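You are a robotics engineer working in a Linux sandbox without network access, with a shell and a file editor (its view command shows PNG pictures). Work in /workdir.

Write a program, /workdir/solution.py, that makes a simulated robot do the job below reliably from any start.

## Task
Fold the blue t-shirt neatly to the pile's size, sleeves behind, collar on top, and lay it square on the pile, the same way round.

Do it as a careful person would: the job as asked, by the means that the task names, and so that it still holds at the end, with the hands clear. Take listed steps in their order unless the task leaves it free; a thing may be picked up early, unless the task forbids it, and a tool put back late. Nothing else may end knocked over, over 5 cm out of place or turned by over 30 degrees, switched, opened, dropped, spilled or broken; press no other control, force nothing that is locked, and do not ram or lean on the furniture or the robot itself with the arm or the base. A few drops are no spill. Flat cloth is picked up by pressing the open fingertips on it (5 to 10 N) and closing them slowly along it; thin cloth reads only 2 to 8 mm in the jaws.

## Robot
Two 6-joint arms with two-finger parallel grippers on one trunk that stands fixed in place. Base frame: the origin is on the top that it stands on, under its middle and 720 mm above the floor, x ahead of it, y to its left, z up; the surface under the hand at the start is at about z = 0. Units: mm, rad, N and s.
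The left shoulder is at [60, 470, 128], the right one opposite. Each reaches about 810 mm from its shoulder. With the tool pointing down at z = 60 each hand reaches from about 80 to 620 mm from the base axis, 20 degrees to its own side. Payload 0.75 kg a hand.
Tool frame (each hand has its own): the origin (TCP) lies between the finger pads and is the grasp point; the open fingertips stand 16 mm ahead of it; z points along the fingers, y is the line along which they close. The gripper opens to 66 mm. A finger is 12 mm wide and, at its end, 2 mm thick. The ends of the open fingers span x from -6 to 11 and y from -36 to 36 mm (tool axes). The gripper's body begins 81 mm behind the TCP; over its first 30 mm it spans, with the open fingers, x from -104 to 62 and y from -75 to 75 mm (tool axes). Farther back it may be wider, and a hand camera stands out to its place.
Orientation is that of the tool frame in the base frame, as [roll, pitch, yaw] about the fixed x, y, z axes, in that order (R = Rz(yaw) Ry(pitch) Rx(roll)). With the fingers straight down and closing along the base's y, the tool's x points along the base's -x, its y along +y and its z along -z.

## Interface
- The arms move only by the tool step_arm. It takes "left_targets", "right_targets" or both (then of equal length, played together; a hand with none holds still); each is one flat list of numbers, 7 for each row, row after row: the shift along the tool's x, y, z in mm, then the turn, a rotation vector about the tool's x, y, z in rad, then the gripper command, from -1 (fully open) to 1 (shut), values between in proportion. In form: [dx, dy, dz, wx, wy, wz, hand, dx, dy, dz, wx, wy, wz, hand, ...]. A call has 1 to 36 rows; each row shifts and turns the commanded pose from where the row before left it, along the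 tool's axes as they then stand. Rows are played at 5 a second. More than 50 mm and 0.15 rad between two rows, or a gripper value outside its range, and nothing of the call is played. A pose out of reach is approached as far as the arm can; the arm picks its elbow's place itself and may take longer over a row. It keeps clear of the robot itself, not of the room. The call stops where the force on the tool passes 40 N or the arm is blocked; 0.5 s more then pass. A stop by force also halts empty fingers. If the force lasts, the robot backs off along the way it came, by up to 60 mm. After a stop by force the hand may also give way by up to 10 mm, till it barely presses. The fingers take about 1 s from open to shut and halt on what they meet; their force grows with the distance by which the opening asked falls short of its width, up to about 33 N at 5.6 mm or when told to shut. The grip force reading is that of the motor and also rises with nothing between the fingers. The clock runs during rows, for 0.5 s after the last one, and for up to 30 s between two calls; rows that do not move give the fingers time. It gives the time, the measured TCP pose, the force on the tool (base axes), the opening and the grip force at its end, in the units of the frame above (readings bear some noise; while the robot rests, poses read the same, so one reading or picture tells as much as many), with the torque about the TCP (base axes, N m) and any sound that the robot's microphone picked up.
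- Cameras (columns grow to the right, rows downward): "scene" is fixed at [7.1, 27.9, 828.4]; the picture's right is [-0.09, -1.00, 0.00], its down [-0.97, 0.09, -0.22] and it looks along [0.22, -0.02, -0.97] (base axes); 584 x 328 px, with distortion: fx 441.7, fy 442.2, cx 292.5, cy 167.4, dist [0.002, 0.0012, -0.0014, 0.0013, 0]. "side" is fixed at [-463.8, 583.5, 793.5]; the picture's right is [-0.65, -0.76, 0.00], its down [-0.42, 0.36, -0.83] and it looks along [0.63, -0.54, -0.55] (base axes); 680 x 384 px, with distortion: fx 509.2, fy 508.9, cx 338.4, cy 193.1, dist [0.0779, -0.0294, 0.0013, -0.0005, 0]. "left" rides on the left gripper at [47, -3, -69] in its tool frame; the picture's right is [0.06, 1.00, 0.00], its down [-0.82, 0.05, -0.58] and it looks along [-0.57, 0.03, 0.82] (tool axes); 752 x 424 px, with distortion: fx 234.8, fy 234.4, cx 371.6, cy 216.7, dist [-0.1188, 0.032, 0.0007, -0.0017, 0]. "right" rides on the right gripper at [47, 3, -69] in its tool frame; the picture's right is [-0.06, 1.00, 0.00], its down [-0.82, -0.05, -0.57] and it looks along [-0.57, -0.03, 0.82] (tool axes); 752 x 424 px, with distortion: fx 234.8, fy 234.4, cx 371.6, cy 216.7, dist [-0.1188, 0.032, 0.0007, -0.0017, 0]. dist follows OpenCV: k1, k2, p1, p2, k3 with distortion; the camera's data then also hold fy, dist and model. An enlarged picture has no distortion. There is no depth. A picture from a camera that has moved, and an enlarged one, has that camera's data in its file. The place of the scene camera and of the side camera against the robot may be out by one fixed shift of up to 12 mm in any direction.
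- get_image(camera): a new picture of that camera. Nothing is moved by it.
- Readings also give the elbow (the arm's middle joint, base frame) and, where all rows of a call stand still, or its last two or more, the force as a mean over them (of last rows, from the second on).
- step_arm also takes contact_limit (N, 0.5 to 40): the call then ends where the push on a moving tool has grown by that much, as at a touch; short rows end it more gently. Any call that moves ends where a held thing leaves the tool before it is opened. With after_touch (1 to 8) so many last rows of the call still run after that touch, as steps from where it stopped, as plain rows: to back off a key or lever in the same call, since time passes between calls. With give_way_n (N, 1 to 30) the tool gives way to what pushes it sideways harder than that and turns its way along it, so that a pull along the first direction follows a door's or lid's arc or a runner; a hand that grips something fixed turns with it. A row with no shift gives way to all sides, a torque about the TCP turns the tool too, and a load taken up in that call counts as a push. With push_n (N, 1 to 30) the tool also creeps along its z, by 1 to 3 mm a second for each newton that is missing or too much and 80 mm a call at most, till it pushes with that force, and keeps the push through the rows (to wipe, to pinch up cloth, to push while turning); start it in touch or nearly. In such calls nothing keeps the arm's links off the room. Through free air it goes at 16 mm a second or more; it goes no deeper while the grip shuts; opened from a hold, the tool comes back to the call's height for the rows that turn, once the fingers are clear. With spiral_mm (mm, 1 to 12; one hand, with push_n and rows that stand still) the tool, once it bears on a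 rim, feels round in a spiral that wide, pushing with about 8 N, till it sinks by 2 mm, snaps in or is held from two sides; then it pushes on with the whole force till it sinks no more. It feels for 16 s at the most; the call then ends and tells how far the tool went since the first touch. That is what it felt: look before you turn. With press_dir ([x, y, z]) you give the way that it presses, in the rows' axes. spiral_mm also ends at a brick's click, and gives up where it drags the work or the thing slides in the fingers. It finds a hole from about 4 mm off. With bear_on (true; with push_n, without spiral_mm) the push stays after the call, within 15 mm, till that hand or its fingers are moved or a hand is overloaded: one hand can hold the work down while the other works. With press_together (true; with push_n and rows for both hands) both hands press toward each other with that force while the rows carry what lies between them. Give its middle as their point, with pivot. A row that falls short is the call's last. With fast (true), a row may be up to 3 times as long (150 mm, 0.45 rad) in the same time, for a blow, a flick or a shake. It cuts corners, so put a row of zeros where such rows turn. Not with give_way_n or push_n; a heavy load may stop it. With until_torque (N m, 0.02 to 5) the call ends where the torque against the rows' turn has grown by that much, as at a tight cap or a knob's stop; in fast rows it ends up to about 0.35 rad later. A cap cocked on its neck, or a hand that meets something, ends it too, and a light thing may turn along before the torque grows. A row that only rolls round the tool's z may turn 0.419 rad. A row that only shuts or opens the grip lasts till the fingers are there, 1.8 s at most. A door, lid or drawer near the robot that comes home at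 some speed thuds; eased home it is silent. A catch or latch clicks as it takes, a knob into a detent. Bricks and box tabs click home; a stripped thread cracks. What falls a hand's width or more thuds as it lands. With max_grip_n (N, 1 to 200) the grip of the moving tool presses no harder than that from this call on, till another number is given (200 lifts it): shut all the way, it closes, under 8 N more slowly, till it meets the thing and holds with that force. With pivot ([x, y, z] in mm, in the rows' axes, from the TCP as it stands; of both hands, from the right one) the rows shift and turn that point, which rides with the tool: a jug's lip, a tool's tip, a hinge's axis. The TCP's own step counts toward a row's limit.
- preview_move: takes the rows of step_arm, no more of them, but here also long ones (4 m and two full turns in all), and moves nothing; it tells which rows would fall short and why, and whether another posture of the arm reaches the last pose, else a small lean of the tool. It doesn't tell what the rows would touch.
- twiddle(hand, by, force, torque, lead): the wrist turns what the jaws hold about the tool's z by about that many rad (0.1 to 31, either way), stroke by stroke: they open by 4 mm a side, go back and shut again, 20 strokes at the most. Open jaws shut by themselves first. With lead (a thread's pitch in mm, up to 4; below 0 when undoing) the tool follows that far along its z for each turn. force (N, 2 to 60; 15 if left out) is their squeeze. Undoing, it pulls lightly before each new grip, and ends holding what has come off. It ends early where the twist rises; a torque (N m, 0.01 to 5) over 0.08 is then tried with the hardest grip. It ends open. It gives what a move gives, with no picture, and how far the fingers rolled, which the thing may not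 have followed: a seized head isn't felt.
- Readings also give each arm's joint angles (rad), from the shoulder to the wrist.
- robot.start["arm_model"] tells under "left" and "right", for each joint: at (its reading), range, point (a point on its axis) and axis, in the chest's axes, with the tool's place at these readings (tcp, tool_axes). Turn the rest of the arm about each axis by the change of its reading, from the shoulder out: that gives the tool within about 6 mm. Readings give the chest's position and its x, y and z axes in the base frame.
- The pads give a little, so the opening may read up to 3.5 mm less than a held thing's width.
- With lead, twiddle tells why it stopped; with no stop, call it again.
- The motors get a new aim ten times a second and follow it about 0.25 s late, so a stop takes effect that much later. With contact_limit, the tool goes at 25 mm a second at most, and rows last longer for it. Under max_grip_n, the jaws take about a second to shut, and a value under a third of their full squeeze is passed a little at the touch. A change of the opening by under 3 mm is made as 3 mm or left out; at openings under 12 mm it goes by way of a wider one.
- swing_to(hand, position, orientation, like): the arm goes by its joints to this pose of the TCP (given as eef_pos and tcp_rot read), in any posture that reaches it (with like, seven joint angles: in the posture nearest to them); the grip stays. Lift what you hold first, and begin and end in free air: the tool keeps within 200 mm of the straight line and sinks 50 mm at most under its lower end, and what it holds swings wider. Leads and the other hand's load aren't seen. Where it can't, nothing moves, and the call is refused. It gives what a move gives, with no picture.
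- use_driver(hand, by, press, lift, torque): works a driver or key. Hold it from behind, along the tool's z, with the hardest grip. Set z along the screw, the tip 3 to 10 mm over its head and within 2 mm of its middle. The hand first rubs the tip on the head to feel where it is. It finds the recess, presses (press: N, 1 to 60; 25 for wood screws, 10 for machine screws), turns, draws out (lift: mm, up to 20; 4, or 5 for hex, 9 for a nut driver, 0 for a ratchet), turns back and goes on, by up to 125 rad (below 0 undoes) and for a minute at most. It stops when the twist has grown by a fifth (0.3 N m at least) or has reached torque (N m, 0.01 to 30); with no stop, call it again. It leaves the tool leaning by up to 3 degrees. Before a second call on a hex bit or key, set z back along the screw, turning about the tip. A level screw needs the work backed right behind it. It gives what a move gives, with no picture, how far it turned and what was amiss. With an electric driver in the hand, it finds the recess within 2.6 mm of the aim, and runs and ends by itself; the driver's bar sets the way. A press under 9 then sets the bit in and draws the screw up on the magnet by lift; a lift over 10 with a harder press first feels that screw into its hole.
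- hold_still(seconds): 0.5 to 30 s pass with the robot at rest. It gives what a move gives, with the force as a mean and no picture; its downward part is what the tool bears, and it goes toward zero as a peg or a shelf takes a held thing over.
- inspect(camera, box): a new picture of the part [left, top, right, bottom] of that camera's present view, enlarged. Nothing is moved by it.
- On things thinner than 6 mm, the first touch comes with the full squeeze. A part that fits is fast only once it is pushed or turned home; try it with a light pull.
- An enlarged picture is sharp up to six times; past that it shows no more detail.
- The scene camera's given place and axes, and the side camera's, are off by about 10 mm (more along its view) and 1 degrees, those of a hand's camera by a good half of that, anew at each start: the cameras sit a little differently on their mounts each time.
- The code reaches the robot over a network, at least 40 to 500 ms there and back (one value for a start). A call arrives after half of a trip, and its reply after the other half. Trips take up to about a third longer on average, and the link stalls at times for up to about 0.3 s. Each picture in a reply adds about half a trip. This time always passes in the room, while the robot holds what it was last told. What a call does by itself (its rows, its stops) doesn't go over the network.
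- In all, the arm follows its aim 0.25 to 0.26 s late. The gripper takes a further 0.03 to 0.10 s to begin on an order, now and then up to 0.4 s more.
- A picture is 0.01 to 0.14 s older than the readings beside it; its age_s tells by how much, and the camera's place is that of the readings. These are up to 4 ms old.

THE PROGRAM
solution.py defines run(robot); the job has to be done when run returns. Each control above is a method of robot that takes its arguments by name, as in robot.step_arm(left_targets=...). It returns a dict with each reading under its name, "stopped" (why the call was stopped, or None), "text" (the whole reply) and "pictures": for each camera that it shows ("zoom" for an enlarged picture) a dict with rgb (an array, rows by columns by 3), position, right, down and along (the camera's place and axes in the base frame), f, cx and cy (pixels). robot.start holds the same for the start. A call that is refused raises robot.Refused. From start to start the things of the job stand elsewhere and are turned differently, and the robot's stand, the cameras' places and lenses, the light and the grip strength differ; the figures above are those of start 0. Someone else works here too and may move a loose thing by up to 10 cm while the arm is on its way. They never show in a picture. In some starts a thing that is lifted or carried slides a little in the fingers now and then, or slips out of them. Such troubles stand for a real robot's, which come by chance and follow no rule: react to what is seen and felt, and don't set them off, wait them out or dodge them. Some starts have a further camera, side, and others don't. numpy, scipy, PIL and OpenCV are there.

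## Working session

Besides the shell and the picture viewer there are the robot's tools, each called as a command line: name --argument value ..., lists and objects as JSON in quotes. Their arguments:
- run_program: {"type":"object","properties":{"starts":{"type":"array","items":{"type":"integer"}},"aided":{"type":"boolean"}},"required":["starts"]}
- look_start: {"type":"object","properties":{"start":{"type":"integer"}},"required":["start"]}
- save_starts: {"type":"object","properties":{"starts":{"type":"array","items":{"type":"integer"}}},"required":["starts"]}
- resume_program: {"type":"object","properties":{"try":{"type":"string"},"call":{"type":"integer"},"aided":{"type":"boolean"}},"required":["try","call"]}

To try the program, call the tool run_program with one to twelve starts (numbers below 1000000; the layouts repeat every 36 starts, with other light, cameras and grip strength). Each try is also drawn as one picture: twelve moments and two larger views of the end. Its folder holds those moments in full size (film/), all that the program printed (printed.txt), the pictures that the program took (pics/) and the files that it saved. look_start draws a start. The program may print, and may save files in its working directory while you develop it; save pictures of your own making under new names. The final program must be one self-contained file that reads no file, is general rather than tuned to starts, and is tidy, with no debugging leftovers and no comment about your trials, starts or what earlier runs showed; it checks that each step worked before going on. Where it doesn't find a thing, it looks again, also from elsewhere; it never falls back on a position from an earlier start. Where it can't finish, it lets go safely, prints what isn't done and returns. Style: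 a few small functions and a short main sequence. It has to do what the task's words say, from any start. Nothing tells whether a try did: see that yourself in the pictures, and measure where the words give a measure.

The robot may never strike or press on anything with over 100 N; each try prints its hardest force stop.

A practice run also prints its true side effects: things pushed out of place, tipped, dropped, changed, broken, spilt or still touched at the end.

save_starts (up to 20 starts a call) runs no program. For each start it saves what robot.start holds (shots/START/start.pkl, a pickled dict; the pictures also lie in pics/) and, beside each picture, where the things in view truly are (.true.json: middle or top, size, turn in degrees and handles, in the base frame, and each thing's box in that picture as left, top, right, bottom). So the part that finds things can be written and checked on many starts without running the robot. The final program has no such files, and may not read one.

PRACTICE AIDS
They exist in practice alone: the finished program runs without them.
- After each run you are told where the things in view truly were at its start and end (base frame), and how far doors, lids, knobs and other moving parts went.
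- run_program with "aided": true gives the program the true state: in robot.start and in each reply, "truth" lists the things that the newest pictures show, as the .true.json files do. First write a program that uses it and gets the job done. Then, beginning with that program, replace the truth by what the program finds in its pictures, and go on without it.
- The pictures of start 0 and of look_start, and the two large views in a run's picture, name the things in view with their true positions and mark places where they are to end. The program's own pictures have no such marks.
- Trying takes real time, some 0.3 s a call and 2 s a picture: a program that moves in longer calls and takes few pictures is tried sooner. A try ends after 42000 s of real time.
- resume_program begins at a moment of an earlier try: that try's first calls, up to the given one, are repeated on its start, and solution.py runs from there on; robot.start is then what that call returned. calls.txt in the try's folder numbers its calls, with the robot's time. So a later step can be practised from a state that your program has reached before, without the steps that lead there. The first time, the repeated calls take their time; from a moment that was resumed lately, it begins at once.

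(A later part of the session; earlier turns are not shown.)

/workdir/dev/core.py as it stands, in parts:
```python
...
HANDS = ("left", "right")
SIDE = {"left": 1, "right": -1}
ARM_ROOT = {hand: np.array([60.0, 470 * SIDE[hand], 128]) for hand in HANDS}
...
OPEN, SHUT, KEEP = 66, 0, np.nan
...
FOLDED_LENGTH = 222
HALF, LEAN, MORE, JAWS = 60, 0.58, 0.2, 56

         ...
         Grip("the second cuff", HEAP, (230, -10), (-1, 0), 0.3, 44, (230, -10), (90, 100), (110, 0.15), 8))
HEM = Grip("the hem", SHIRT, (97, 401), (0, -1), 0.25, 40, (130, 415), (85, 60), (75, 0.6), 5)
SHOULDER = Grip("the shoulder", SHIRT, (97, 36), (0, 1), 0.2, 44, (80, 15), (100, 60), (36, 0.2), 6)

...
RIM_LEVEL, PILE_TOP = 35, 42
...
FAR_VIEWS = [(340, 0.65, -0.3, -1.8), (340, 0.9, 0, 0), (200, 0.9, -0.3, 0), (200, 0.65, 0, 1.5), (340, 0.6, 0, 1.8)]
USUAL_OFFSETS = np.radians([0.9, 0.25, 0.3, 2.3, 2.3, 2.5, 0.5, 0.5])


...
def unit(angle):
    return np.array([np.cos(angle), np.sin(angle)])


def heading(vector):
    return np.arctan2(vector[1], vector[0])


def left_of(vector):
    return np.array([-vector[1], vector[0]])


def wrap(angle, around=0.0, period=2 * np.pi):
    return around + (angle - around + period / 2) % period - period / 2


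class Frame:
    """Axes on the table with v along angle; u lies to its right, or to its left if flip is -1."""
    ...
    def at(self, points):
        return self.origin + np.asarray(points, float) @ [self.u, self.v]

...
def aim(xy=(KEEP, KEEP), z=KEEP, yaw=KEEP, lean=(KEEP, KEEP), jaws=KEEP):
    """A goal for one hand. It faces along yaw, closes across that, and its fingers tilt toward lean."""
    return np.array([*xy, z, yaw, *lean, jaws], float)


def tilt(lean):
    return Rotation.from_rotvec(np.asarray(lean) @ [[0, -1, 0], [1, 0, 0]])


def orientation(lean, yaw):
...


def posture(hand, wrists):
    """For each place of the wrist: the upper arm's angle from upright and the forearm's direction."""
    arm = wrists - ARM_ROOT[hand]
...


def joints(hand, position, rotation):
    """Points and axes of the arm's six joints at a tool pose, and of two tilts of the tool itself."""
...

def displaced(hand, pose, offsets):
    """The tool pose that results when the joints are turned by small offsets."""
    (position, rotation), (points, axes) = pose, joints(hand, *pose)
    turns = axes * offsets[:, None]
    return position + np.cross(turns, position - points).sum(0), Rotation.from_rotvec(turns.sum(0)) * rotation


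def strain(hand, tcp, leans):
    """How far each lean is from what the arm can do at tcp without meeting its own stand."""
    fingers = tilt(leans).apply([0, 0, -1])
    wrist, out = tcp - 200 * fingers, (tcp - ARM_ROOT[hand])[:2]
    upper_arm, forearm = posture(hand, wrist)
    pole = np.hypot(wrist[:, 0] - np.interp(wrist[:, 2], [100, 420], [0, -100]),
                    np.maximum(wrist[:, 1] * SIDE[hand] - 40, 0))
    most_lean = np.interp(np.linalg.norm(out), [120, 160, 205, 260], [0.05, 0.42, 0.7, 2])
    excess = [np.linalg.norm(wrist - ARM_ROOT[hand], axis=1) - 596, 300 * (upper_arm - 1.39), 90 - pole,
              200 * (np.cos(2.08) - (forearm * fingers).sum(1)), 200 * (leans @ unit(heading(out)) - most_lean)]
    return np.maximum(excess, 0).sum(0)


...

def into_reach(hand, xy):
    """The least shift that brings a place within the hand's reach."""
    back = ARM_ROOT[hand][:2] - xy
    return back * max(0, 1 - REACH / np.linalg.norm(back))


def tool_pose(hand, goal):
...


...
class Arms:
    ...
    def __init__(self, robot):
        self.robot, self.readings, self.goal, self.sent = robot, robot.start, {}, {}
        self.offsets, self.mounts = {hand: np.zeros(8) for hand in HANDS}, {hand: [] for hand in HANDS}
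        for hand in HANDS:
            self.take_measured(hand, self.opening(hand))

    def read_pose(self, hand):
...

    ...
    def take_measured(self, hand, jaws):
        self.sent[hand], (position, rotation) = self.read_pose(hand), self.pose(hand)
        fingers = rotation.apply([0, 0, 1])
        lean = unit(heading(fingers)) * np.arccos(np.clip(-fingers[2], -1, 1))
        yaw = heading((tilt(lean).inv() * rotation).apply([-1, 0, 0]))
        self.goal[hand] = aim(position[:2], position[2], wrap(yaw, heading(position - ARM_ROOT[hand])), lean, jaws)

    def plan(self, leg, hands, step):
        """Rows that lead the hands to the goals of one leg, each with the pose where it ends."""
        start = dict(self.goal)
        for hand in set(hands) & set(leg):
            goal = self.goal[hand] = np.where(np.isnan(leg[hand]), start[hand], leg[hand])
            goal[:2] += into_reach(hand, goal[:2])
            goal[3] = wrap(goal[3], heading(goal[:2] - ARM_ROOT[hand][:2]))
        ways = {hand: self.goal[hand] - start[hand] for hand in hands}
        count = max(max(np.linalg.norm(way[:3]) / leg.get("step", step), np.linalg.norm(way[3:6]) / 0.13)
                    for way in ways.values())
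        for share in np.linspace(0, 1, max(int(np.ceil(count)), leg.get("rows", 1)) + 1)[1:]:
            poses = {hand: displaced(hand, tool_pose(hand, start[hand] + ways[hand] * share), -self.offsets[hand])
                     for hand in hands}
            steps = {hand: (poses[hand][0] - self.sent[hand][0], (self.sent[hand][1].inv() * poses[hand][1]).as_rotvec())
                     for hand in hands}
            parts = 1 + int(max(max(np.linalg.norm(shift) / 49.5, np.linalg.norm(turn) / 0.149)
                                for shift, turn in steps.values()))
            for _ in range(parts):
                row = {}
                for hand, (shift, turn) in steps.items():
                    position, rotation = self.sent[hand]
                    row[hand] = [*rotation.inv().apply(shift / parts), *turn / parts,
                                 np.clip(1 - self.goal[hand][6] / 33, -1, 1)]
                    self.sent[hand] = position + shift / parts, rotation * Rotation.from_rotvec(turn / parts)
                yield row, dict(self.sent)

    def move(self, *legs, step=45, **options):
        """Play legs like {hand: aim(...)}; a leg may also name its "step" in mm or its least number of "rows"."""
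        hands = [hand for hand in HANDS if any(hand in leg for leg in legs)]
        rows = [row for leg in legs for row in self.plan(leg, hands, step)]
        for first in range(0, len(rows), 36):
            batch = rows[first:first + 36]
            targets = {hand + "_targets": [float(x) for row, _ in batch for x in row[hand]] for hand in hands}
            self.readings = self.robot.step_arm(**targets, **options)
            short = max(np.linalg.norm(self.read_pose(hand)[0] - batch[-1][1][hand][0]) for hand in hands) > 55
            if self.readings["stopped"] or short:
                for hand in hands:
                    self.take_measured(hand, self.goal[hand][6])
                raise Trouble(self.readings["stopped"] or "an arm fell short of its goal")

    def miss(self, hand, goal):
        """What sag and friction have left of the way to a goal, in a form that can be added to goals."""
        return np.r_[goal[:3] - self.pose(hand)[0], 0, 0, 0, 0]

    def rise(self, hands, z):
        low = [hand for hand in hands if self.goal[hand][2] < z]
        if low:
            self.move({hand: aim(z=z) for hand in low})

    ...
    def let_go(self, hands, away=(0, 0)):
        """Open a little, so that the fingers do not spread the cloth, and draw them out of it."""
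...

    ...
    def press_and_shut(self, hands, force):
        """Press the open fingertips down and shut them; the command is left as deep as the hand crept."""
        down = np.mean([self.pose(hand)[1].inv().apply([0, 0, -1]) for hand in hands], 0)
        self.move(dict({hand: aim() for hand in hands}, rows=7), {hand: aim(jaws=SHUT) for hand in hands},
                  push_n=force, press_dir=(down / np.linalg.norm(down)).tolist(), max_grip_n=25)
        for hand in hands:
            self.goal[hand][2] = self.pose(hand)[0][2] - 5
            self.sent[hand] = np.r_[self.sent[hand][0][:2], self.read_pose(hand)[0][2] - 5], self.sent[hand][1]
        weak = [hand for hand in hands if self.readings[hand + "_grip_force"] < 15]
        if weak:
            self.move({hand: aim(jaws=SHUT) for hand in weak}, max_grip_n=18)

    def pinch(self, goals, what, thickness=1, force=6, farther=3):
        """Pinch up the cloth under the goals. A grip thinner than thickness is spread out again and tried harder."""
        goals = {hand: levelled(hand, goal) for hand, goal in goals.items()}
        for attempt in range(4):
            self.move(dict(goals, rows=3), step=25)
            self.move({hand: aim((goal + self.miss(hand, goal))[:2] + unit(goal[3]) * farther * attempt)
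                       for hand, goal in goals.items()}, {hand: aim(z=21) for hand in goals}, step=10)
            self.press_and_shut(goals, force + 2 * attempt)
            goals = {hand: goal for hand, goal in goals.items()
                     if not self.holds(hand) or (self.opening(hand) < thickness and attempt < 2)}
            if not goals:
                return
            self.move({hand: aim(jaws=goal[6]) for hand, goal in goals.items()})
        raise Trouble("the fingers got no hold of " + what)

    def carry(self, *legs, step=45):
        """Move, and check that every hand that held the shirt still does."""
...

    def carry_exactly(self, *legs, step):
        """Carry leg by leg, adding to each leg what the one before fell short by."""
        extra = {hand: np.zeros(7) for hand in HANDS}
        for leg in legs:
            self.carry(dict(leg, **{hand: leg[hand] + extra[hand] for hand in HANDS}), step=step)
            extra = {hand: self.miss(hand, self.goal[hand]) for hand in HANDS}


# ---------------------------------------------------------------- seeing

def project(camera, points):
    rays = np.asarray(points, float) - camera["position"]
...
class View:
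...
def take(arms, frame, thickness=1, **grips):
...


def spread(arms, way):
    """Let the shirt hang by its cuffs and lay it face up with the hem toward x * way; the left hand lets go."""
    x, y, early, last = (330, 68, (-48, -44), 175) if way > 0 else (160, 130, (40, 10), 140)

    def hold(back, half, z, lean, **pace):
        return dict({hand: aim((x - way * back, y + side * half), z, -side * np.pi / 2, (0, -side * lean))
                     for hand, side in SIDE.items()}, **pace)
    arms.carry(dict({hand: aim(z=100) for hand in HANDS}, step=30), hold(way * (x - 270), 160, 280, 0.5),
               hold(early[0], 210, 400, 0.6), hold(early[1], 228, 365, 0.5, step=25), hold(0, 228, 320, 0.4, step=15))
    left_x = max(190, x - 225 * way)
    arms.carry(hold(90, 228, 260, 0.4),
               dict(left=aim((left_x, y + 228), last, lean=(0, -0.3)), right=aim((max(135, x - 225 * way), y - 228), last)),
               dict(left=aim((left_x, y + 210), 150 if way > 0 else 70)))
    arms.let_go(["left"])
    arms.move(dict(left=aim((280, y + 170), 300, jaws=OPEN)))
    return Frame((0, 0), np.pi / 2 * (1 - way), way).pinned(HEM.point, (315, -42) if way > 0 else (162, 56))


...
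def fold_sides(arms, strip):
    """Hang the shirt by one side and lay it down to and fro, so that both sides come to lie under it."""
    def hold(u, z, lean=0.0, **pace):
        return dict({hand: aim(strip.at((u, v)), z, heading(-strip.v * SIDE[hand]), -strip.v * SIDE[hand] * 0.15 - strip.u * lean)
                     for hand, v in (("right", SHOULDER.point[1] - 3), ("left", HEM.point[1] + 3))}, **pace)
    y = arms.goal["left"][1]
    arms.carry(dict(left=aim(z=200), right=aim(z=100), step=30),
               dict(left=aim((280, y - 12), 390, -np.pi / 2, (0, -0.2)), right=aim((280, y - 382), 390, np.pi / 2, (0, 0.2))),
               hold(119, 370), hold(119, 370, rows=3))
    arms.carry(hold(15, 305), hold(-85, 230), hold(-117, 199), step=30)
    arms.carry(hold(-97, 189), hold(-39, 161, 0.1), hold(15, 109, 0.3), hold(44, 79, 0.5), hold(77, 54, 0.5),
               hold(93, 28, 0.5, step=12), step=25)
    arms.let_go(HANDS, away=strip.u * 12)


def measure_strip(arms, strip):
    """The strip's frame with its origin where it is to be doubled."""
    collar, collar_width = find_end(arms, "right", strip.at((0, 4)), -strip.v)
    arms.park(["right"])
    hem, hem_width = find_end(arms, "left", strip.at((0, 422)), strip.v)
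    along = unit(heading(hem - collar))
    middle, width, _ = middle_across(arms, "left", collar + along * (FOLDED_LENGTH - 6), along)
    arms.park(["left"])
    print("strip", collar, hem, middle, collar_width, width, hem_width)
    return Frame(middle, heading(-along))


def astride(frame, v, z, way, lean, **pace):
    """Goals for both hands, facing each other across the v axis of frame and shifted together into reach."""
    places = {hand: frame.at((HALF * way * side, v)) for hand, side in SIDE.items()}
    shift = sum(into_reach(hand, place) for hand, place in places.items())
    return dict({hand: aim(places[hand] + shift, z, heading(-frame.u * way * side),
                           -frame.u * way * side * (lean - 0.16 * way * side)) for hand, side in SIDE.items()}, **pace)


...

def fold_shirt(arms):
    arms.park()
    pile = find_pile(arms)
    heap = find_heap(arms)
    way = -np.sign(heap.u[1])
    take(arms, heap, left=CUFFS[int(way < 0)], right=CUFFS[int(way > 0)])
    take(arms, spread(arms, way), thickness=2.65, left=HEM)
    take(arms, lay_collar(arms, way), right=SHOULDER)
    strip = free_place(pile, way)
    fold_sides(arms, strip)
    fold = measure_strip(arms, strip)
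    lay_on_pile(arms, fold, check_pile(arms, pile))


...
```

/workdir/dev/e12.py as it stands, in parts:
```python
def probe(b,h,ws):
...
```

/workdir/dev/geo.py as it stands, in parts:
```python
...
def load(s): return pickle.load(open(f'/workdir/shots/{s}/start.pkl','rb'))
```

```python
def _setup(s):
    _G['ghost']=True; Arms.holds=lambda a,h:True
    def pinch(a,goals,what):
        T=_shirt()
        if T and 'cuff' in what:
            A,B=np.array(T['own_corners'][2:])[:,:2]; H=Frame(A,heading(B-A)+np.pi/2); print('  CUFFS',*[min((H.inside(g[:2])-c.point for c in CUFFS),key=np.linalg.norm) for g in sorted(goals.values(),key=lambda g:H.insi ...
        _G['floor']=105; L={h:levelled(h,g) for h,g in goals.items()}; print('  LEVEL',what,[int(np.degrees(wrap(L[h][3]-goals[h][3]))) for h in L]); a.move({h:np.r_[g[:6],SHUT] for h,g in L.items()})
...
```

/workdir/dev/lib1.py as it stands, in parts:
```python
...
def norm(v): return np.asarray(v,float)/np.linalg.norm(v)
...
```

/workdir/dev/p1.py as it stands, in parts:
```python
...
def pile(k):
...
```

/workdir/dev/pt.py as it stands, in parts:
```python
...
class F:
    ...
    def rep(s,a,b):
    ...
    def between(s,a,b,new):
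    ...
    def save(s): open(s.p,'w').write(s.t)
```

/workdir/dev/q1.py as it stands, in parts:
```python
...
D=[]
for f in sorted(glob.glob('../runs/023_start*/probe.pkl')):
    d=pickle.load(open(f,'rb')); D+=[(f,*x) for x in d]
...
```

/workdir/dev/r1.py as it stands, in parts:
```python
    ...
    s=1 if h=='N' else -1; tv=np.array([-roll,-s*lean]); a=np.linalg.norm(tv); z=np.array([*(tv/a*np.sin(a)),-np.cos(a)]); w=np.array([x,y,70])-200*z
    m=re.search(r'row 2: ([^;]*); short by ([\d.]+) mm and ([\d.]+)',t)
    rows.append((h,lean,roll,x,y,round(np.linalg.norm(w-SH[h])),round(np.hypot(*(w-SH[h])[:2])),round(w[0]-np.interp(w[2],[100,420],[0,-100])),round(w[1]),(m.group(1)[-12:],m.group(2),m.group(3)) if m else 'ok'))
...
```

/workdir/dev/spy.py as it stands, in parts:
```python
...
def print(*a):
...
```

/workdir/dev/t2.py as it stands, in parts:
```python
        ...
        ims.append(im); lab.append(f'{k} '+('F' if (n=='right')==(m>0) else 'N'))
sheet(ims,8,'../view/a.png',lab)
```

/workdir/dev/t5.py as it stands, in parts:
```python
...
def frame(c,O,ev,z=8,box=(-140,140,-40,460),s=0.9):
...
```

```bash
cd /workdir/dev; cat > q2.py <<'E'
import pickle,glob,collections,re,numpy as np
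from core import *
from scipy.optimize import minimize
D=[]
for f in sorted(glob.glob('../runs/023_start*/probe.pkl')):
    d=pickle.load(open(f,'rb')); D+=[(f,*x) for x in d]
X=[];Y=[];S=[];G=[]
for f,tcp,yaw,lean,t in D:
    if t.startswith('every'): y=0
    elif t.startswith("left hand would fall short: row 2 (row 2: the arm would meet"): y=1
    else: continue
    R=orientation(lean,yaw); fg=R.apply([0,0,1]); w=tcp-200*fg; fore=posture('left',w[None])[1][0]
    X.append(np.r_[tcp,w,fore,R.as_matrix().ravel()]); Y.append(y); G.append(f)
    m=re.search(r'short by ([\d.]+) mm',t); S.append(float(m.group(1)) if m else 0)
X=np.array(X);Y=np.array(Y);S=np.array(S);G=np.array(G); print(len(Y),Y.sum())
for g in np.unique(G): print(g,Y[G==g].mean())
pickle.dump((X,Y,S,G),open('/tmp/pole.pkl','wb'))
tcp,w,fore,R=X[:,:3],X[:,3:6],X[:,6:9],X[:,9:].reshape(-1,3,3)
import cv2
img=np.full((900,1200,3),255,np.uint8)
for k,z in enumerate([69,90,130,220,260,285]):
    ox,oy=200+400*(k%3),60+450*(k//3)
    cv2.circle(img,(ox,oy+100),4,(0,0,0),-1); cv2.putText(img,'z %d'%z,(ox-180,oy-30),0,.6,(0,0,0))
    for i in np.where(tcp[:,2]==z)[0]:
        cv2.circle(img,(int(ox+1.2*(w[i,0]-60)+72),int(oy+100-1.2*w[i,1])),3,(0,0,255) if Y[i] else (0,160,0),-1)
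cv2.imwrite('../view/a.png',img)
E
python3 q2.py
```

```text
2809 550
../runs/023_start0/probe.pkl 0.21063829787234042
../runs/023_start1/probe.pkl 0.2063157894736842
../runs/023_start2/probe.pkl 0.19658119658119658
../runs/023_start3/probe.pkl 0.19172113289760348
../runs/023_start6/probe.pkl 0.17057569296375266
../runs/023_start7/probe.pkl 0.1987179487179487
```

View /workdir/view/a.png

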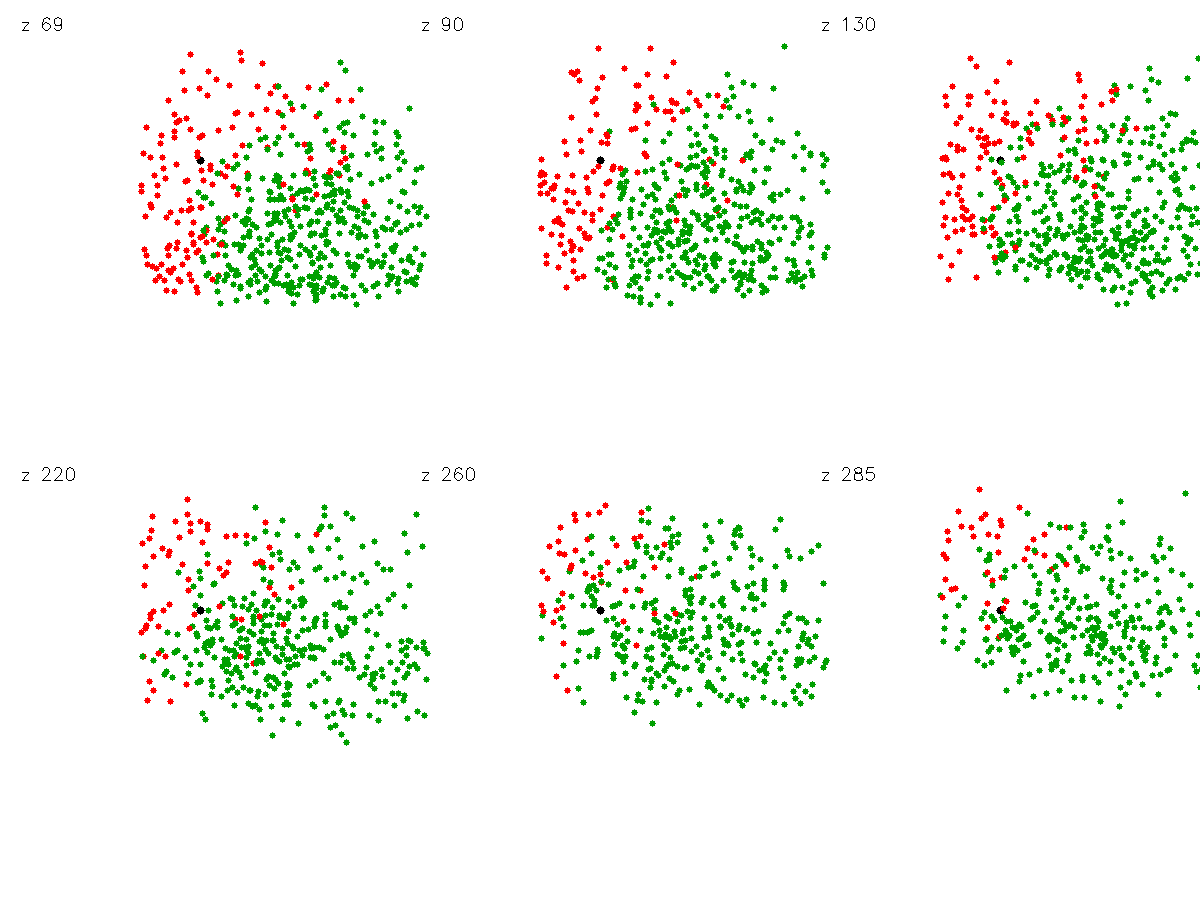

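```bash
cd /workdir/dev; cat > q3.py <<'E'
import pickle,numpy as np
from scipy.optimize import minimize
np.set_printoptions(suppress=True,precision=0,linewidth=200)
X,Y,S,G=pickle.load(open('/tmp/pole.pkl','rb'))
tcp,w,fore,R=X[:,:3],X[:,3:6],X[:,6:9],X[:,9:].reshape(-1,3,3)
def dist(P,p):
    z0,z1,x1,top=p
    return np.sqrt((P[...,0]-x1*np.clip((P[...,2]-z0)/(z1-z0),0,1))**2+P[...,1]**2+np.maximum(P[...,2]-top,0)**2)
def clear(q,K,parts=False):
    p=q[:4]; rf=q[4]; sp=q[5:].reshape(K,4)
    F=w[:,None]-fore[:,None]*np.arange(0,200,20)[None,:,None]
    c=[dist(F,p).min(1)-rf]+[dist(tcp+R@s[:3],p)-s[3] for s in sp]
    c=np.array(c)
    return c if parts else -4*np.log(np.exp(-np.clip(c,-200,200)/4).sum(0))
def loss(q,K): 
    c=clear(q,K); return np.logaddexp(0,np.where(Y,c,-c)/3).mean()
for init in ([[-80,0,-100,60],[60,0,-90,60],[0,0,-150,60]],[[-80,0,-100,60],[60,0,-90,60],[0,0,-150,60],[0,50,-90,50],[0,-50,-90,50]]):
    K=len(init); q=np.r_[100,420,-100,700,60,np.ravel(init)]
    r=minimize(loss,q,args=(K,),method='BFGS',options=dict(maxiter=250)); q=r.x; c=clear(q,K)
    print('loss %.3f'%r.fun,'errs',((c<0)!=Y).sum(),'worst missed',np.sort(c[Y==1])[-8:],'worst false',np.sort(c[Y==0])[:8]); print(q[:5]); print(q[5:].reshape(K,4)); print(np.bincount(clear(q,K,True).argmin(0)[Y==1]))
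E
time python3 q3.py
```

```text
loss 0.074 errs 91 worst missed [ 9.  9.  9. 10. 10. 10. 14. 14.] worst false [-10.  -9.  -8.  -8.  -8.  -6.  -6.  -6.]
[  54.  423. -117.  700.   66.]
[[ -84.   -7.  -75.   50.]
 [ -24.    1.  -69.  106.]
 [ -19.   18. -130.   34.]]
[231   0 319]
loss 0.064 errs 74 worst missed [ 9.  9.  9.  9. 10. 10. 10. 11.] worst false [-10.  -9.  -9.  -8.  -8.  -5.  -5.  -5.]
[  39.  429. -123.  700.   70.]
[[ -80.    0. -100.   60.]
 [  42.  -12.  -83.   44.]
 [  -1.  -15. -138.   50.]
 [  11.   48.  -78.   59.]
 [  -5.  -56.  -84.   54.]]
[228   2 121  69  10 120]
real	0m15.123s
user	0m13.426s
sys	0m1.856s
```

```bash
cd /workdir/dev; cat endv.py; python3 endv.py 022; python3 fl.py 022 2>&1 | tail -14
```

```text
from off import *
run=sys.argv[1]; ims=[];lab=[]
for d in sorted(glob.glob(f'/workdir/runs/{run}_*'),key=lambda d:int(d.split('start')[-1])):
    k=d.split('start')[-1]
    if len(sys.argv)>2 and k not in sys.argv[2].split(','): continue
    P=pics(run,k); L=pickle.load(open(d+'/log.pkl','rb')); S=Still(); O=[e[1] for e in L if e[0]=='offsets']
    if O: S.offsets=O[-1]
    Q=[p for p in P if '_finish' in p[0] and p[1] in HANDS]
    if not Q: continue
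    for p in P[2:16]:
        if p[1]==Q[0][1]: S.view(p,blue,0)
    F=pile_of(P[::-1]) or Frame(*[e[1:] for e in L if e[0]=='pile'][-1]); V=S.view(Q[0],blue,55); im=rect(V.camera,F,55,160,.8)
    cv2.rectangle(im,(200-118,200-143),(200+118,200+143),(0,0,255),1); ims.append(im); lab.append(k)
sheet(ims,4,'/workdir/view/a.png',lab,1)
022  0  | far  w 5.6 gf 23 dl 0.32 hem  -24  -20  -47 sh  -94 fold  -88 | near w 6.0 gf 29 dl 0.00 hem   58   45   40 sh   93 fold   73
022  2  | far  w 6.4 gf 27 dl 0.32 hem  -29  -18  -55 sh  -82 fold  -83 | near w 5.9 gf 29 dl 0.22 hem   50   35   30 sh  110 fold   84
022  3  | far  w 6.1 gf 25 dl 0.80 hem  -38  -16  -37 sh  -96 fold  -85 | near w 6.5 gf 24 dl 0.10 hem   46   45   56 sh  101 fold   85
022  7  | far  w 5.6 gf 28 dl 0.33 hem  -53    6  -11 sh  -79 fold  -76 | near w 5.5 gf 27 dl 0.29 hem   66   61   72 sh  128 fold   86
022  9  | far  w 5.9 gf 23 dl 0.18 hem  -39  -45  -43 sh -100 fold  -79 | near w 4.6 gf 33 dl 0.17 hem   16   58   95 sh  111 fold   84
022 13  | far  w 6.5 gf 17 dl 0.26 hem  -64  -49  -58 sh  -93 fold  -87 | near w 6.1 gf 19 dl 0.13 hem   51   66   72 sh  107 fold   91
022 16  | far  w 4.9 gf 23 dl 0.87 hem  -21  -49  -67 sh -111 fold  -70 | near w 4.3 gf 30 dl 0.13 hem   88  102   98 sh   85 fold   96
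022 19  | far  w 7.0 gf 12 dl 0.94 hem  -48  -28  -46 sh  -97 fold  -93 | near w 6.3 gf 17 dl 0.15 hem   36   41   62 sh   97 fold   88
022 20  | far  w 3.8 gf 16 dl 0.22 hem  -12   -7  -20 sh -168 fold  -73 | near w 3.4 gf 27 dl -0.06 hem  -18   26   17 sh   19 fold   87
022 21  | far  w 6.9 gf 27 dl 0.98 hem  -37  -48  -36 sh  -96 fold  -91 | near w 7.6 gf 24 dl 0.09 hem   56   23   46 sh   96 fold   77
022 26  | far  w 6.8 gf 18 dl 0.15 hem  -37  -58  -51 sh -127 fold  -82 | near w 6.2 gf 21 dl 0.15 hem   12   49   63 sh   94 fold   77
022 29  | far  w 5.9 gf 14 dl 0.15 hem  -27  -50  -63 sh -101 fold  -86 | near w 5.9 gf 19 dl 0.17 hem   69   60   64 sh  107 fold   74
```

View /workdir/view/a.png

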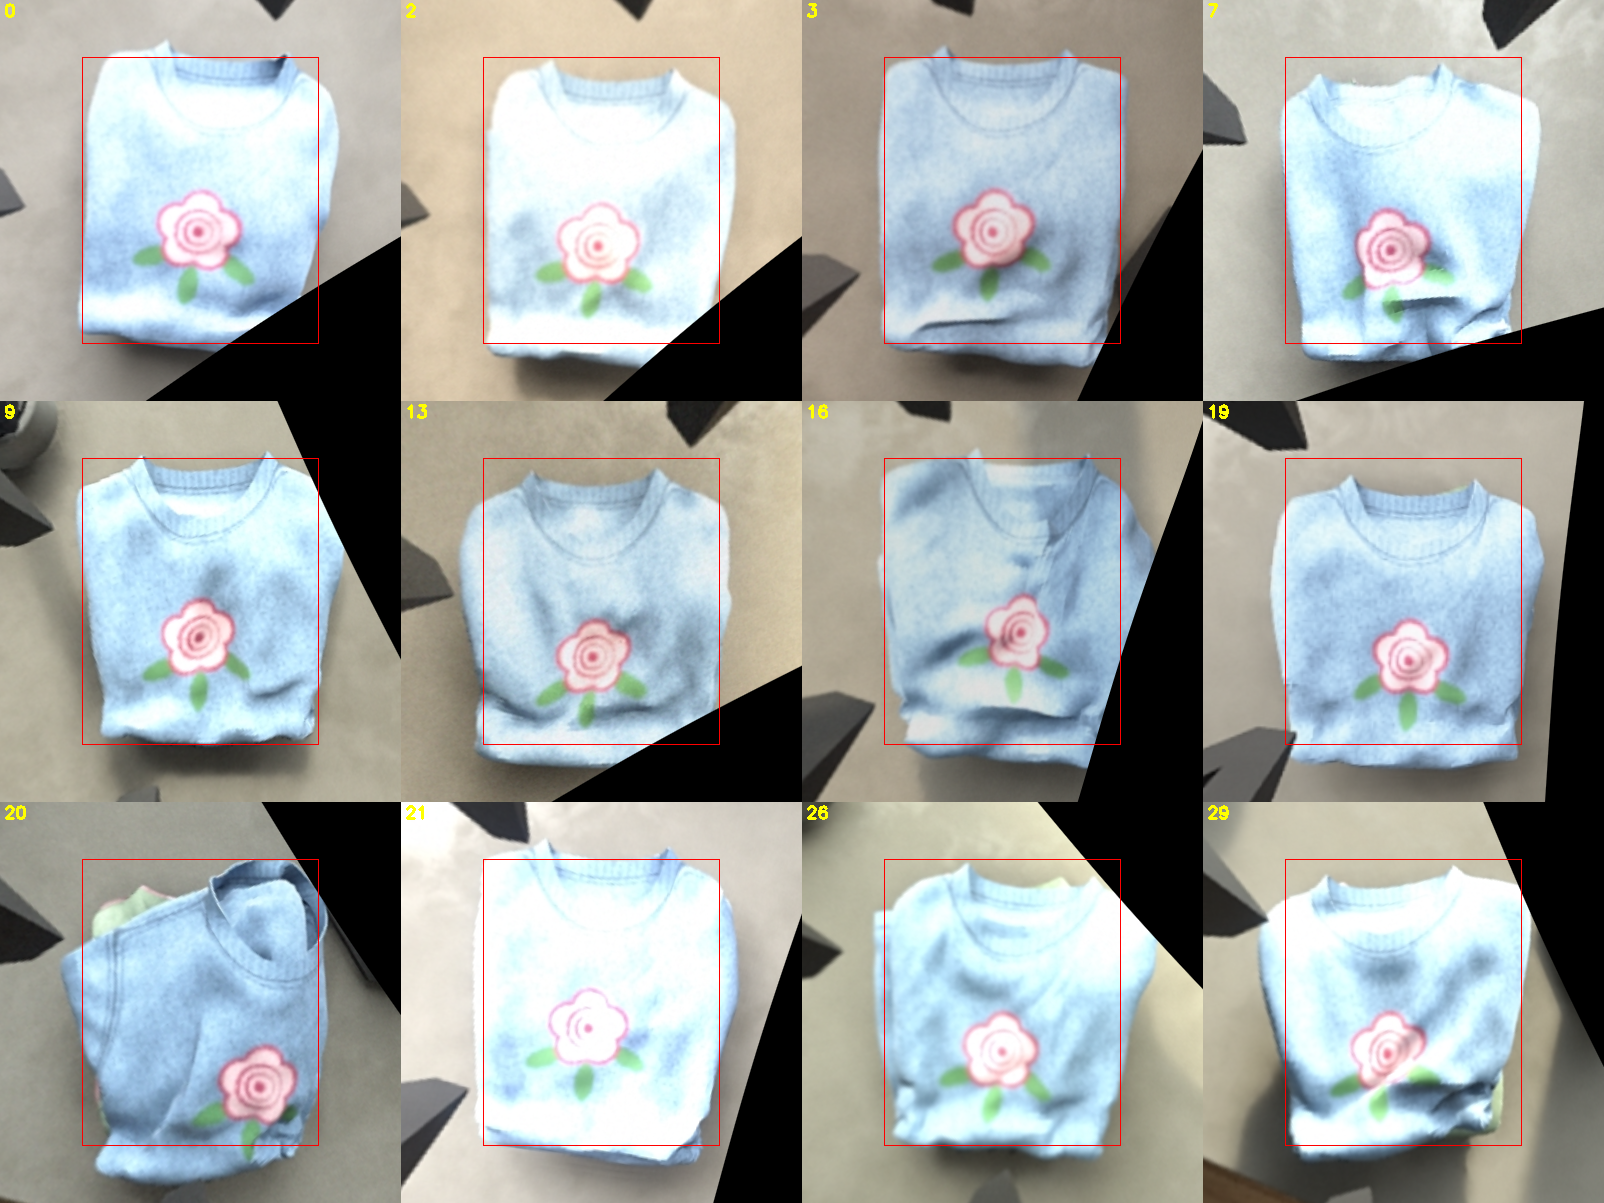

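```bash
cd /workdir/dev; cat > q4.py <<'E'
import glob,re,numpy as np
from core import *
rows=[]
for d in sorted(glob.glob('../runs/022_*')):
    last={}; tag=''
    for l in open(d+'/log.txt'):
        if re.match(r'\d+ ',l): tag=l.split()[1]
        m=re.match(r'\s+([lr]) cmd \[(.*?)\] off \[(.*?)\] rot \[(.*?)\]',l)
        if m:
            h='left' if m.group(1)=='l' else 'right'; c,o,r=(np.array(m.group(i).split(),float) for i in(2,3,4)); a=heading(c-ARM_ROOT[h])
            if h in last and ('look_at_pile' in tag or 'park' in tag or 'home_in' in tag):
                rad=np.linalg.norm((c-ARM_ROOT[h])[:2]); rows.append((int(d.split('start')[1]),np.degrees(wrap(a-last[h])),np.degrees(o[:2]@left_of(unit(a))/rad),rad))
            last[h]=a
R=np.array(rows)
for s in np.unique(R[:,0]):
    Q=R[(R[:,0]==s)&(R[:,3]>400)]; print(int(s),'plus %.2f'%np.median(Q[Q[:,1]>4,2]),'minus %.2f'%np.median(Q[Q[:,1]<-4,2]),end=' | ')
E
python3 q4.py; echo; cat sl.py; cat of.py; cat fake.py | head -50
```

```text
0 plus 0.04 minus 0.02 | 2 plus -0.14 minus -0.03 | 3 plus 0.05 minus -0.04 | 7 plus -0.54 minus -0.08 | 9 plus 0.01 minus 0.01 | 13 plus -0.12 minus 0.13 | 16 plus -0.22 minus 0.04 | 19 plus -0.21 minus -0.01 | 20 plus -0.16 minus 0.22 | 21 plus -0.12 minus 0.11 | 26 plus 0.01 minus -0.11 | 29 plus -0.23 minus 0.18 | 
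from off import *
import re
A=[]
for run in sys.argv[1:]:
  for d in sorted(glob.glob(f'/workdir/runs/{run}_*'),key=lambda d:int(d.split('start')[-1])):
    k=d.split('start')[-1]; L=pickle.load(open(d+'/log.pkl','rb')); T=open(d+'/log.txt').read(); O=[e[1] for e in L if e[0]=='offsets'][0]
    def tips(r):
        Q=[displaced(h,(np.array(r[h+'_eef_pos']),Rotation.from_euler('xyz',r[h+'_tcp_rot'])),O[h]) for h in HANDS]; return [p+R.apply([0,0,8]) for p,R in Q]
    M=[e for e in L if e[0]=='lay_on_pile']; pre=[e for e in L if e[0].endswith('press_and_shut')][-1]
    if len(M)<4: continue
    D=lambda e:np.linalg.norm(np.subtract(*tips(e[1]))); d0=D(pre); dz=[np.subtract(*tips(e[1]))[2] for e in M[1:]]
    c=np.array(eval(re.findall(r'TRUTH end .* corners (.*)',T)[0])); top=c[c[:,1]>0]; w=[float(x) for x in re.findall(r'\nstrip .*\] ([\d.]+) ([\d.]+) ([\d.]+)\n',T)[0]]
    ws=[M[1][1][h+'_gripper_width'] for h in HANDS]
    print(run,k.rjust(2),'w',min(ws),'d0 %.0f'%d0,'more',np.round([D(e)-d0 for e in M[1:]]).astype(int),'dz',np.round(dz).astype(int),'strip',int(w[0]),int(w[1]),'sh',np.ptp(top[:,0]))
import re,glob,sys
run,tag=sys.argv[1:3]
for d in sorted(glob.glob(f'/workdir/runs/{run}_*'),key=lambda d:int(d.split('start')[-1])):
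    T=open(d+'/log.txt').read(); o={'l':'','r':''}
    for m in re.finditer(r'\n\d+ %s wall.*((\n    [lr] cmd.*)+)'%tag,T):
        for h,x in re.findall(r'([lr]) cmd \[.*?\] off \[(.*?)\]',m.group(1)): o[h]+='[%3.0f%3.0f%4.0f]'%tuple(map(float,x.split()))
    print(d.split('start')[-1].rjust(2),'L',o['l'],' R',o['r'])
"dry run of solution.py against a kinematic stand-in (syntax and reach only)"
import sys,pickle,json,glob,os,numpy as np
from scipy.spatial.transform import Rotation as Rot
class Fake:
    fake=True
    class Refused(Exception): pass
    def __init__(s,k):
        s.start=pickle.load(open(f'/workdir/shots/{k}/start.pkl','rb'))
        s.start['truth']=[t for f in glob.glob(f'/workdir/shots/{k}/pics/*scene.true.json') for t in json.load(open(f))['things']]
        s.r={k:v for k,v in s.start.items() if k!='pictures'}; s.r['stopped']=None; s.r['text']='chest axes'; s.r['clock']=0.
    def step_arm(s,**a):
        for h in('left','right'):
            rows=np.reshape(a.get(h+'_targets',[]),(-1,7)); p=np.array(s.r[h+'_eef_pos'],float); R=Rot.from_euler('xyz',s.r[h+'_tcp_rot'])
            big=3 if a.get('fast') else 1; assert len(rows)<=36
            for r in rows:
                assert np.linalg.norm(r[:3])<=50*big and np.linalg.norm(r[3:6])<=0.15*big and abs(r[6])<=1,r
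                p=p+R.apply(r[:3]); R=R*Rot.from_rotvec(r[3:6]); s.r[h+'_gripper_width']=max(3,33*(1-r[6])); s.r[h+'_grip_force']=25*(r[6]==1)
            s.r[h+'_eef_pos']=list(p); s.r[h+'_tcp_rot']=list(R.as_euler('xyz'))
            if len(rows): n=len(rows)
        s.r['clock']=round(s.r['clock']+n*0.2+0.5,1); return dict(s.r)
    def preview_move(s,**a): return dict(text='',stopped=None)
    def hold_still(s,seconds): return dict(s.r)
    def get_image(s,camera): return dict(s.r,pictures={camera:s.start['pictures'][camera]})
    def inspect(s,camera,box): return dict(s.r,pictures={'zoom':s.start['pictures'][camera]})
os.chdir('/tmp'); ns={}; exec(compile(open('/workdir/solution.py').read(),'solution.py','exec'),ns); ns['run'](Fake(int(sys.argv[1])))
```

```bash
cd /workdir/dev; cat > /tmp/p.py <<'E'
from pt import F
f=F('core.py')
f.rep("HALF, LEAN, MORE, JAWS = 60, 0.58, 0.2, 56","HALF, LEAN, MORE, JAWS, WIDER = 60, 0.58, 0.2, 62, 3")
f.rep("(0, -1), 0.25, 40,","(0, -1), 0.25, 60,")
f.rep("(0, 1), 0.2, 44,","(0, 1), 0.2, 46,")
f.rep("USUAL_OFFSETS = np.radians([0.9, 0.25, 0.3, 2.3, 2.3, 2.5, 0.5, 0.5])\n","""
# For each joint and two tilts of the tool: by how much it is usually misread, and by how much it trails its command.
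USUAL_OFFSETS = np.radians([0.9, 0.25, 0.3, 2.3, 2.3, 2.5, 0.5, 0.5])
FRICTION = np.radians([0.1, 0.42, 0.42, 0, 0.3, 0, 0, 0])
""")
f.rep("def displaced(hand",'''def joint_angles(hand, position, rotation):
    """The angles of the joints that carry weight, in the order of joints()."""
    fingers = rotation.apply([0, 0, 1])
    wrist = position - 200 * fingers
    (upper_arm,), (forearm,) = posture(hand, wrist[None])
    elbow, pitch = np.arccos(forearm[2]) - upper_arm, np.arccos(forearm @ fingers)
    return np.array([heading(wrist - ARM_ROOT[hand]), upper_arm, elbow, 0, pitch, 0, 0, 0])


def displaced(hand''')
f.between("def strain(","def into_reach",'''def from_pole(points):
    """The distance from the axis of the camera pole, which leans back between the arms."""
    return np.hypot(points[..., 0] + np.interp(points[..., 2], [55, 425], [0, 117]), points[..., 1])


def strain(hand, goal, leans):
    """How far each lean is from what the arm can do at a goal without meeting its own stand."""
    tcp, fingers = goal[:3], tilt(leans).apply([0, 0, -1])
    wrist, out = tcp - 200 * fingers, (tcp - ARM_ROOT[hand])[:2]
    upper_arm, forearm = posture(hand, wrist)
    most_lean = np.interp(np.linalg.norm(out), [120, 160, 205, 260], [0.05, 0.42, 0.7, 2])
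    excess = [np.linalg.norm(wrist - ARM_ROOT[hand], axis=1) - 596, 300 * (upper_arm - 1.39),
              200 * (np.cos(2.08) - (forearm * fingers).sum(1)), 200 * (leans @ unit(heading(out)) - most_lean),
              124 - from_pole(tcp - 69 * fingers + (*24 * unit(goal[3]), 0)),
              86 - from_pole(wrist - forearm * np.arange(0, 200, 40)[:, None, None]).min(0)]
    return np.maximum(excess, 0).sum(0)


def nearest_lean(hand, goal):
    """The goal's lean, or the nearest one that the arm can take."""
    lean = goal[4:6]
    if strain(hand, goal, lean[None])[0] > 0:
        for spacing in (0.1, 0.01):
            leans = lean + spacing * np.mgrid[-16:17, -16:17].reshape(2, -1).T
            lean = leans[np.argmin(strain(hand, goal, leans) + np.linalg.norm(leans - goal[4:6], axis=1))]
    return lean


''')
f.rep("""        self.robot, self.readings, self.goal, self.sent = robot, robot.start, {}, {}
""","""        self.robot, self.readings = robot, robot.start
        self.goal, self.sent, self.angles, self.lead = {}, {}, {}, {}
""")
f.rep("""        fingers = rotation.apply([0, 0, 1])
        lean = unit""","""        self.angles[hand], self.lead[hand] = joint_angles(hand, position, rotation), np.zeros(8)
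        fingers = rotation.apply([0, 0, 1])
        lean = unit""")
f.rep("    def plan(self",'''    def command(self, hand, goal):
        """The pose to send for a goal: it allows for the offsets and leads each joint the way that it moves."""
        pose, before = tool_pose(hand, goal), self.angles[hand]
        self.angles[hand] = joint_angles(hand, *pose)
        self.lead[hand] = np.clip(self.lead[hand] + 4 * wrap(self.angles[hand] - before), -FRICTION, FRICTION)
        return displaced(hand, pose, self.lead[hand] - self.offsets[hand])

    def true_up(self, hand):
        """Make the next move good what the hand has sagged; in height alone if the cloth may be pulling at it."""
        position, rotation = displaced(hand, self.read_pose(hand), self.lead[hand])
        if self.goal[hand][6] == SHUT:
            position[:2], rotation = self.sent[hand][0][:2], self.sent[hand][1]
        self.sent[hand] = position, rotation

    def plan(self''')
f.rep("""            poses = {hand: displaced(hand, tool_pose(hand, start[hand] + ways[hand] * share), -self.offsets[hand])
                     for hand in hands}
""","""            poses = {hand: self.command(hand, start[hand] + ways[hand] * share) for hand in hands}
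""")
f.between("\n    def miss(","\n    def rise(","""        for hand in hands:
            self.true_up(hand)
""")
f.rep('''        """Press the open fingertips down and shut them; the command is left as deep as the hand crept."""''','''        """Press the open fingertips down and shut them, a second time if the squeeze has stayed weak."""''')
f.rep("""            self.goal[hand][2] = self.pose(hand)[0][2] - 5
            self.sent[hand] = np.r_[self.sent[hand][0][:2], self.read_pose(hand)[0][2] - 5], self.sent[hand][1]
""","""            self.goal[hand][2] = self.pose(hand)[0][2]
""")
f.rep("force=6, farther=3","force=7, farther=3")
f.rep("""            self.move({hand: aim((goal + self.miss(hand, goal))[:2] + unit(goal[3]) * farther * attempt)
                       for hand, goal in goals.items()}, {hand: aim(z=21) for hand in goals}, step=10)
""","""            self.move({hand: aim(goal[:2] + unit(goal[3]) * farther * attempt) for hand, goal in goals.items()},
                      {hand: aim(z=23) for hand in goals}, step=10)
""")
f.between("\n    def carry_exactly","\n\n# ---------------------------------------------------------------- seeing",'''
    def carry_exactly(self, *legs, step):
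        """Carry leg by leg, so that each makes good the sag of the one before."""
        for leg in legs:
            self.carry(leg, step=step)
''')
f.rep("""hold(way * (x - 270), 160, 280, 0.5),
               hold(early[0], 210, 400, 0.6), hold""","""hold(way * (x - 270), 160, 280, 0.5),
               hold(way * (x - 270), 215, 420, 0.6))
    arms.carry(hold(early[0], 220, 415, 0.6), hold""")
f.between("    def hold(u, z, lean=0.0","def measure_strip",'''    def hold(u, z, lean=0.0, **pace):
        """The wider pinch at the hem has used up more cloth, so that hand keeps nearer to where the cloth lands."""
        places = {"right": (u, SHOULDER.point[1] - 3, z), "left": (u - 14 * lean, HEM.point[1] + 3, z - 10 + 20 * lean)}
        return dict({hand: aim(strip.at(place[:2]), place[2], heading(-strip.v * SIDE[hand]),
                               -strip.v * SIDE[hand] * 0.15 - strip.u * lean) for hand, place in places.items()}, **pace)
    y = arms.goal["left"][1]
    arms.carry(dict(left=aim(z=200), right=aim(z=100), step=30),
               dict(left=aim((280, y - 12), 390, -np.pi / 2, (0, -0.2)), right=aim((280, y - 382), 390, np.pi / 2, (0, 0.2))),
               hold(119, 370))
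    arms.carry(hold(119, 370, rows=3), hold(15, 305), step=30)
    arms.carry(hold(-85, 230), hold(-117, 199), step=30)
    arms.carry(hold(-97, 189), hold(-39, 161, 0.1), hold(15, 109, 0.3), hold(44, 79, 0.5), step=25)
    arms.carry(hold(77, 52, 0.5), hold(93, 26, 0.5, step=12), step=25)
    arms.let_go(HANDS, away=strip.u * 12)


''')
f.between("def astride(","def fold_shirt",'''def astride(frame, v, z, way, lean, half=HALF, **pace):
    """Goals for both hands, facing each other across the v axis of frame and shifted together into reach.
    The near hand leans less than the far one, unless it has to make room for it."""
    places = {hand: frame.at((half * way * side, v)) for hand, side in SIDE.items()}
    shift = sum(into_reach(hand, place) for hand, place in places.items())
    (near, far), inward = HANDS[::int(way)], frame.u
    far_goal = aim(places[far] + shift, z, heading(inward), inward * (lean + 0.16))
    near_lean = max(lean - 0.16, 1.15 - nearest_lean(far, far_goal) @ inward)
    return dict({near: aim(places[near] + shift, z, heading(-inward), -inward * near_lean), far: far_goal}, **pace)


def lay_on_pile(arms, fold, pile):
    """Lift the strip across its middle, so that it hangs doubled, and lay it down from the collar on."""
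    way = -np.sign(pile.v[0])
    arms.move(astride(fold, 0, 200, way, LEAN), astride(fold, 0, 80, way, LEAN))
    arms.pinch({hand: np.r_[goal[:6], JAWS] for hand, goal in astride(fold, 0, 45, way, LEAN).items()}, "the strip", 3.9, 9, 0)
    high, start = PILE_TOP + FOLDED_LENGTH + 25, pile.at((0, 158))
    lifted = fold.at((0, 110 if way < 0 else 0))
    turn = wrap(pile.angle - fold.angle)
    arms.carry(astride(fold, 10, 90, way, LEAN, step=25),
               *[astride(Frame(lifted + (start - lifted) * share, fold.angle + turn * share), 0, high, way,
                         LEAN + MORE * share, HALF + WIDER * share) for share in np.linspace(0, 1, 5)], step=30)
    arms.carry_exactly(*[astride(pile, v, PILE_TOP + z, way, LEAN + MORE, HALF + WIDER, rows=3)
                         for v, z in ((154, 222), (139, 209), (78, 177), (-21, 86), (-77, 40), (-96, 27))], step=25)
    arms.let_go(HANDS, away=-pile.v * 15)


''')
f.save()
E
PYTHONPATH=. python3 /tmp/p.py && sed -i 's/def pinch(a,goals,what):/def pinch(a,goals,what,*k):/' ghost.py && cat pt.py && grep -n "def move" -A22 core.py | tail -12
```

```text
"patch helpers"
class F:
    def __init__(s,p): s.p=p; s.t=open(p).read()
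    def rep(s,a,b):
        assert s.t.count(a)==1,(s.t.count(a),a); s.t=s.t.replace(a,b)
    def between(s,a,b,new):
        assert s.t.count(a)==1,(s.t.count(a),a); i=s.t.index(a); j=s.t.index(b,i+1); s.t=s.t[:i]+new+s.t[j:]
    def save(s): open(s.p,'w').write(s.t)
273-                    self.take_measured(hand, self.goal[hand][6])
274-                raise Trouble(self.readings["stopped"] or "an arm fell short of its goal")
275-        for hand in hands:
276-            self.true_up(hand)
277-
278-    def rise(self, hands, z):
279-        low = [hand for hand in hands if self.goal[hand][2] < z]
280-        if low:
281-            self.move({hand: aim(z=z) for hand in low})
282-
283-    def park(self, hands=HANDS):
284-        self.rise(hands, 170)
```

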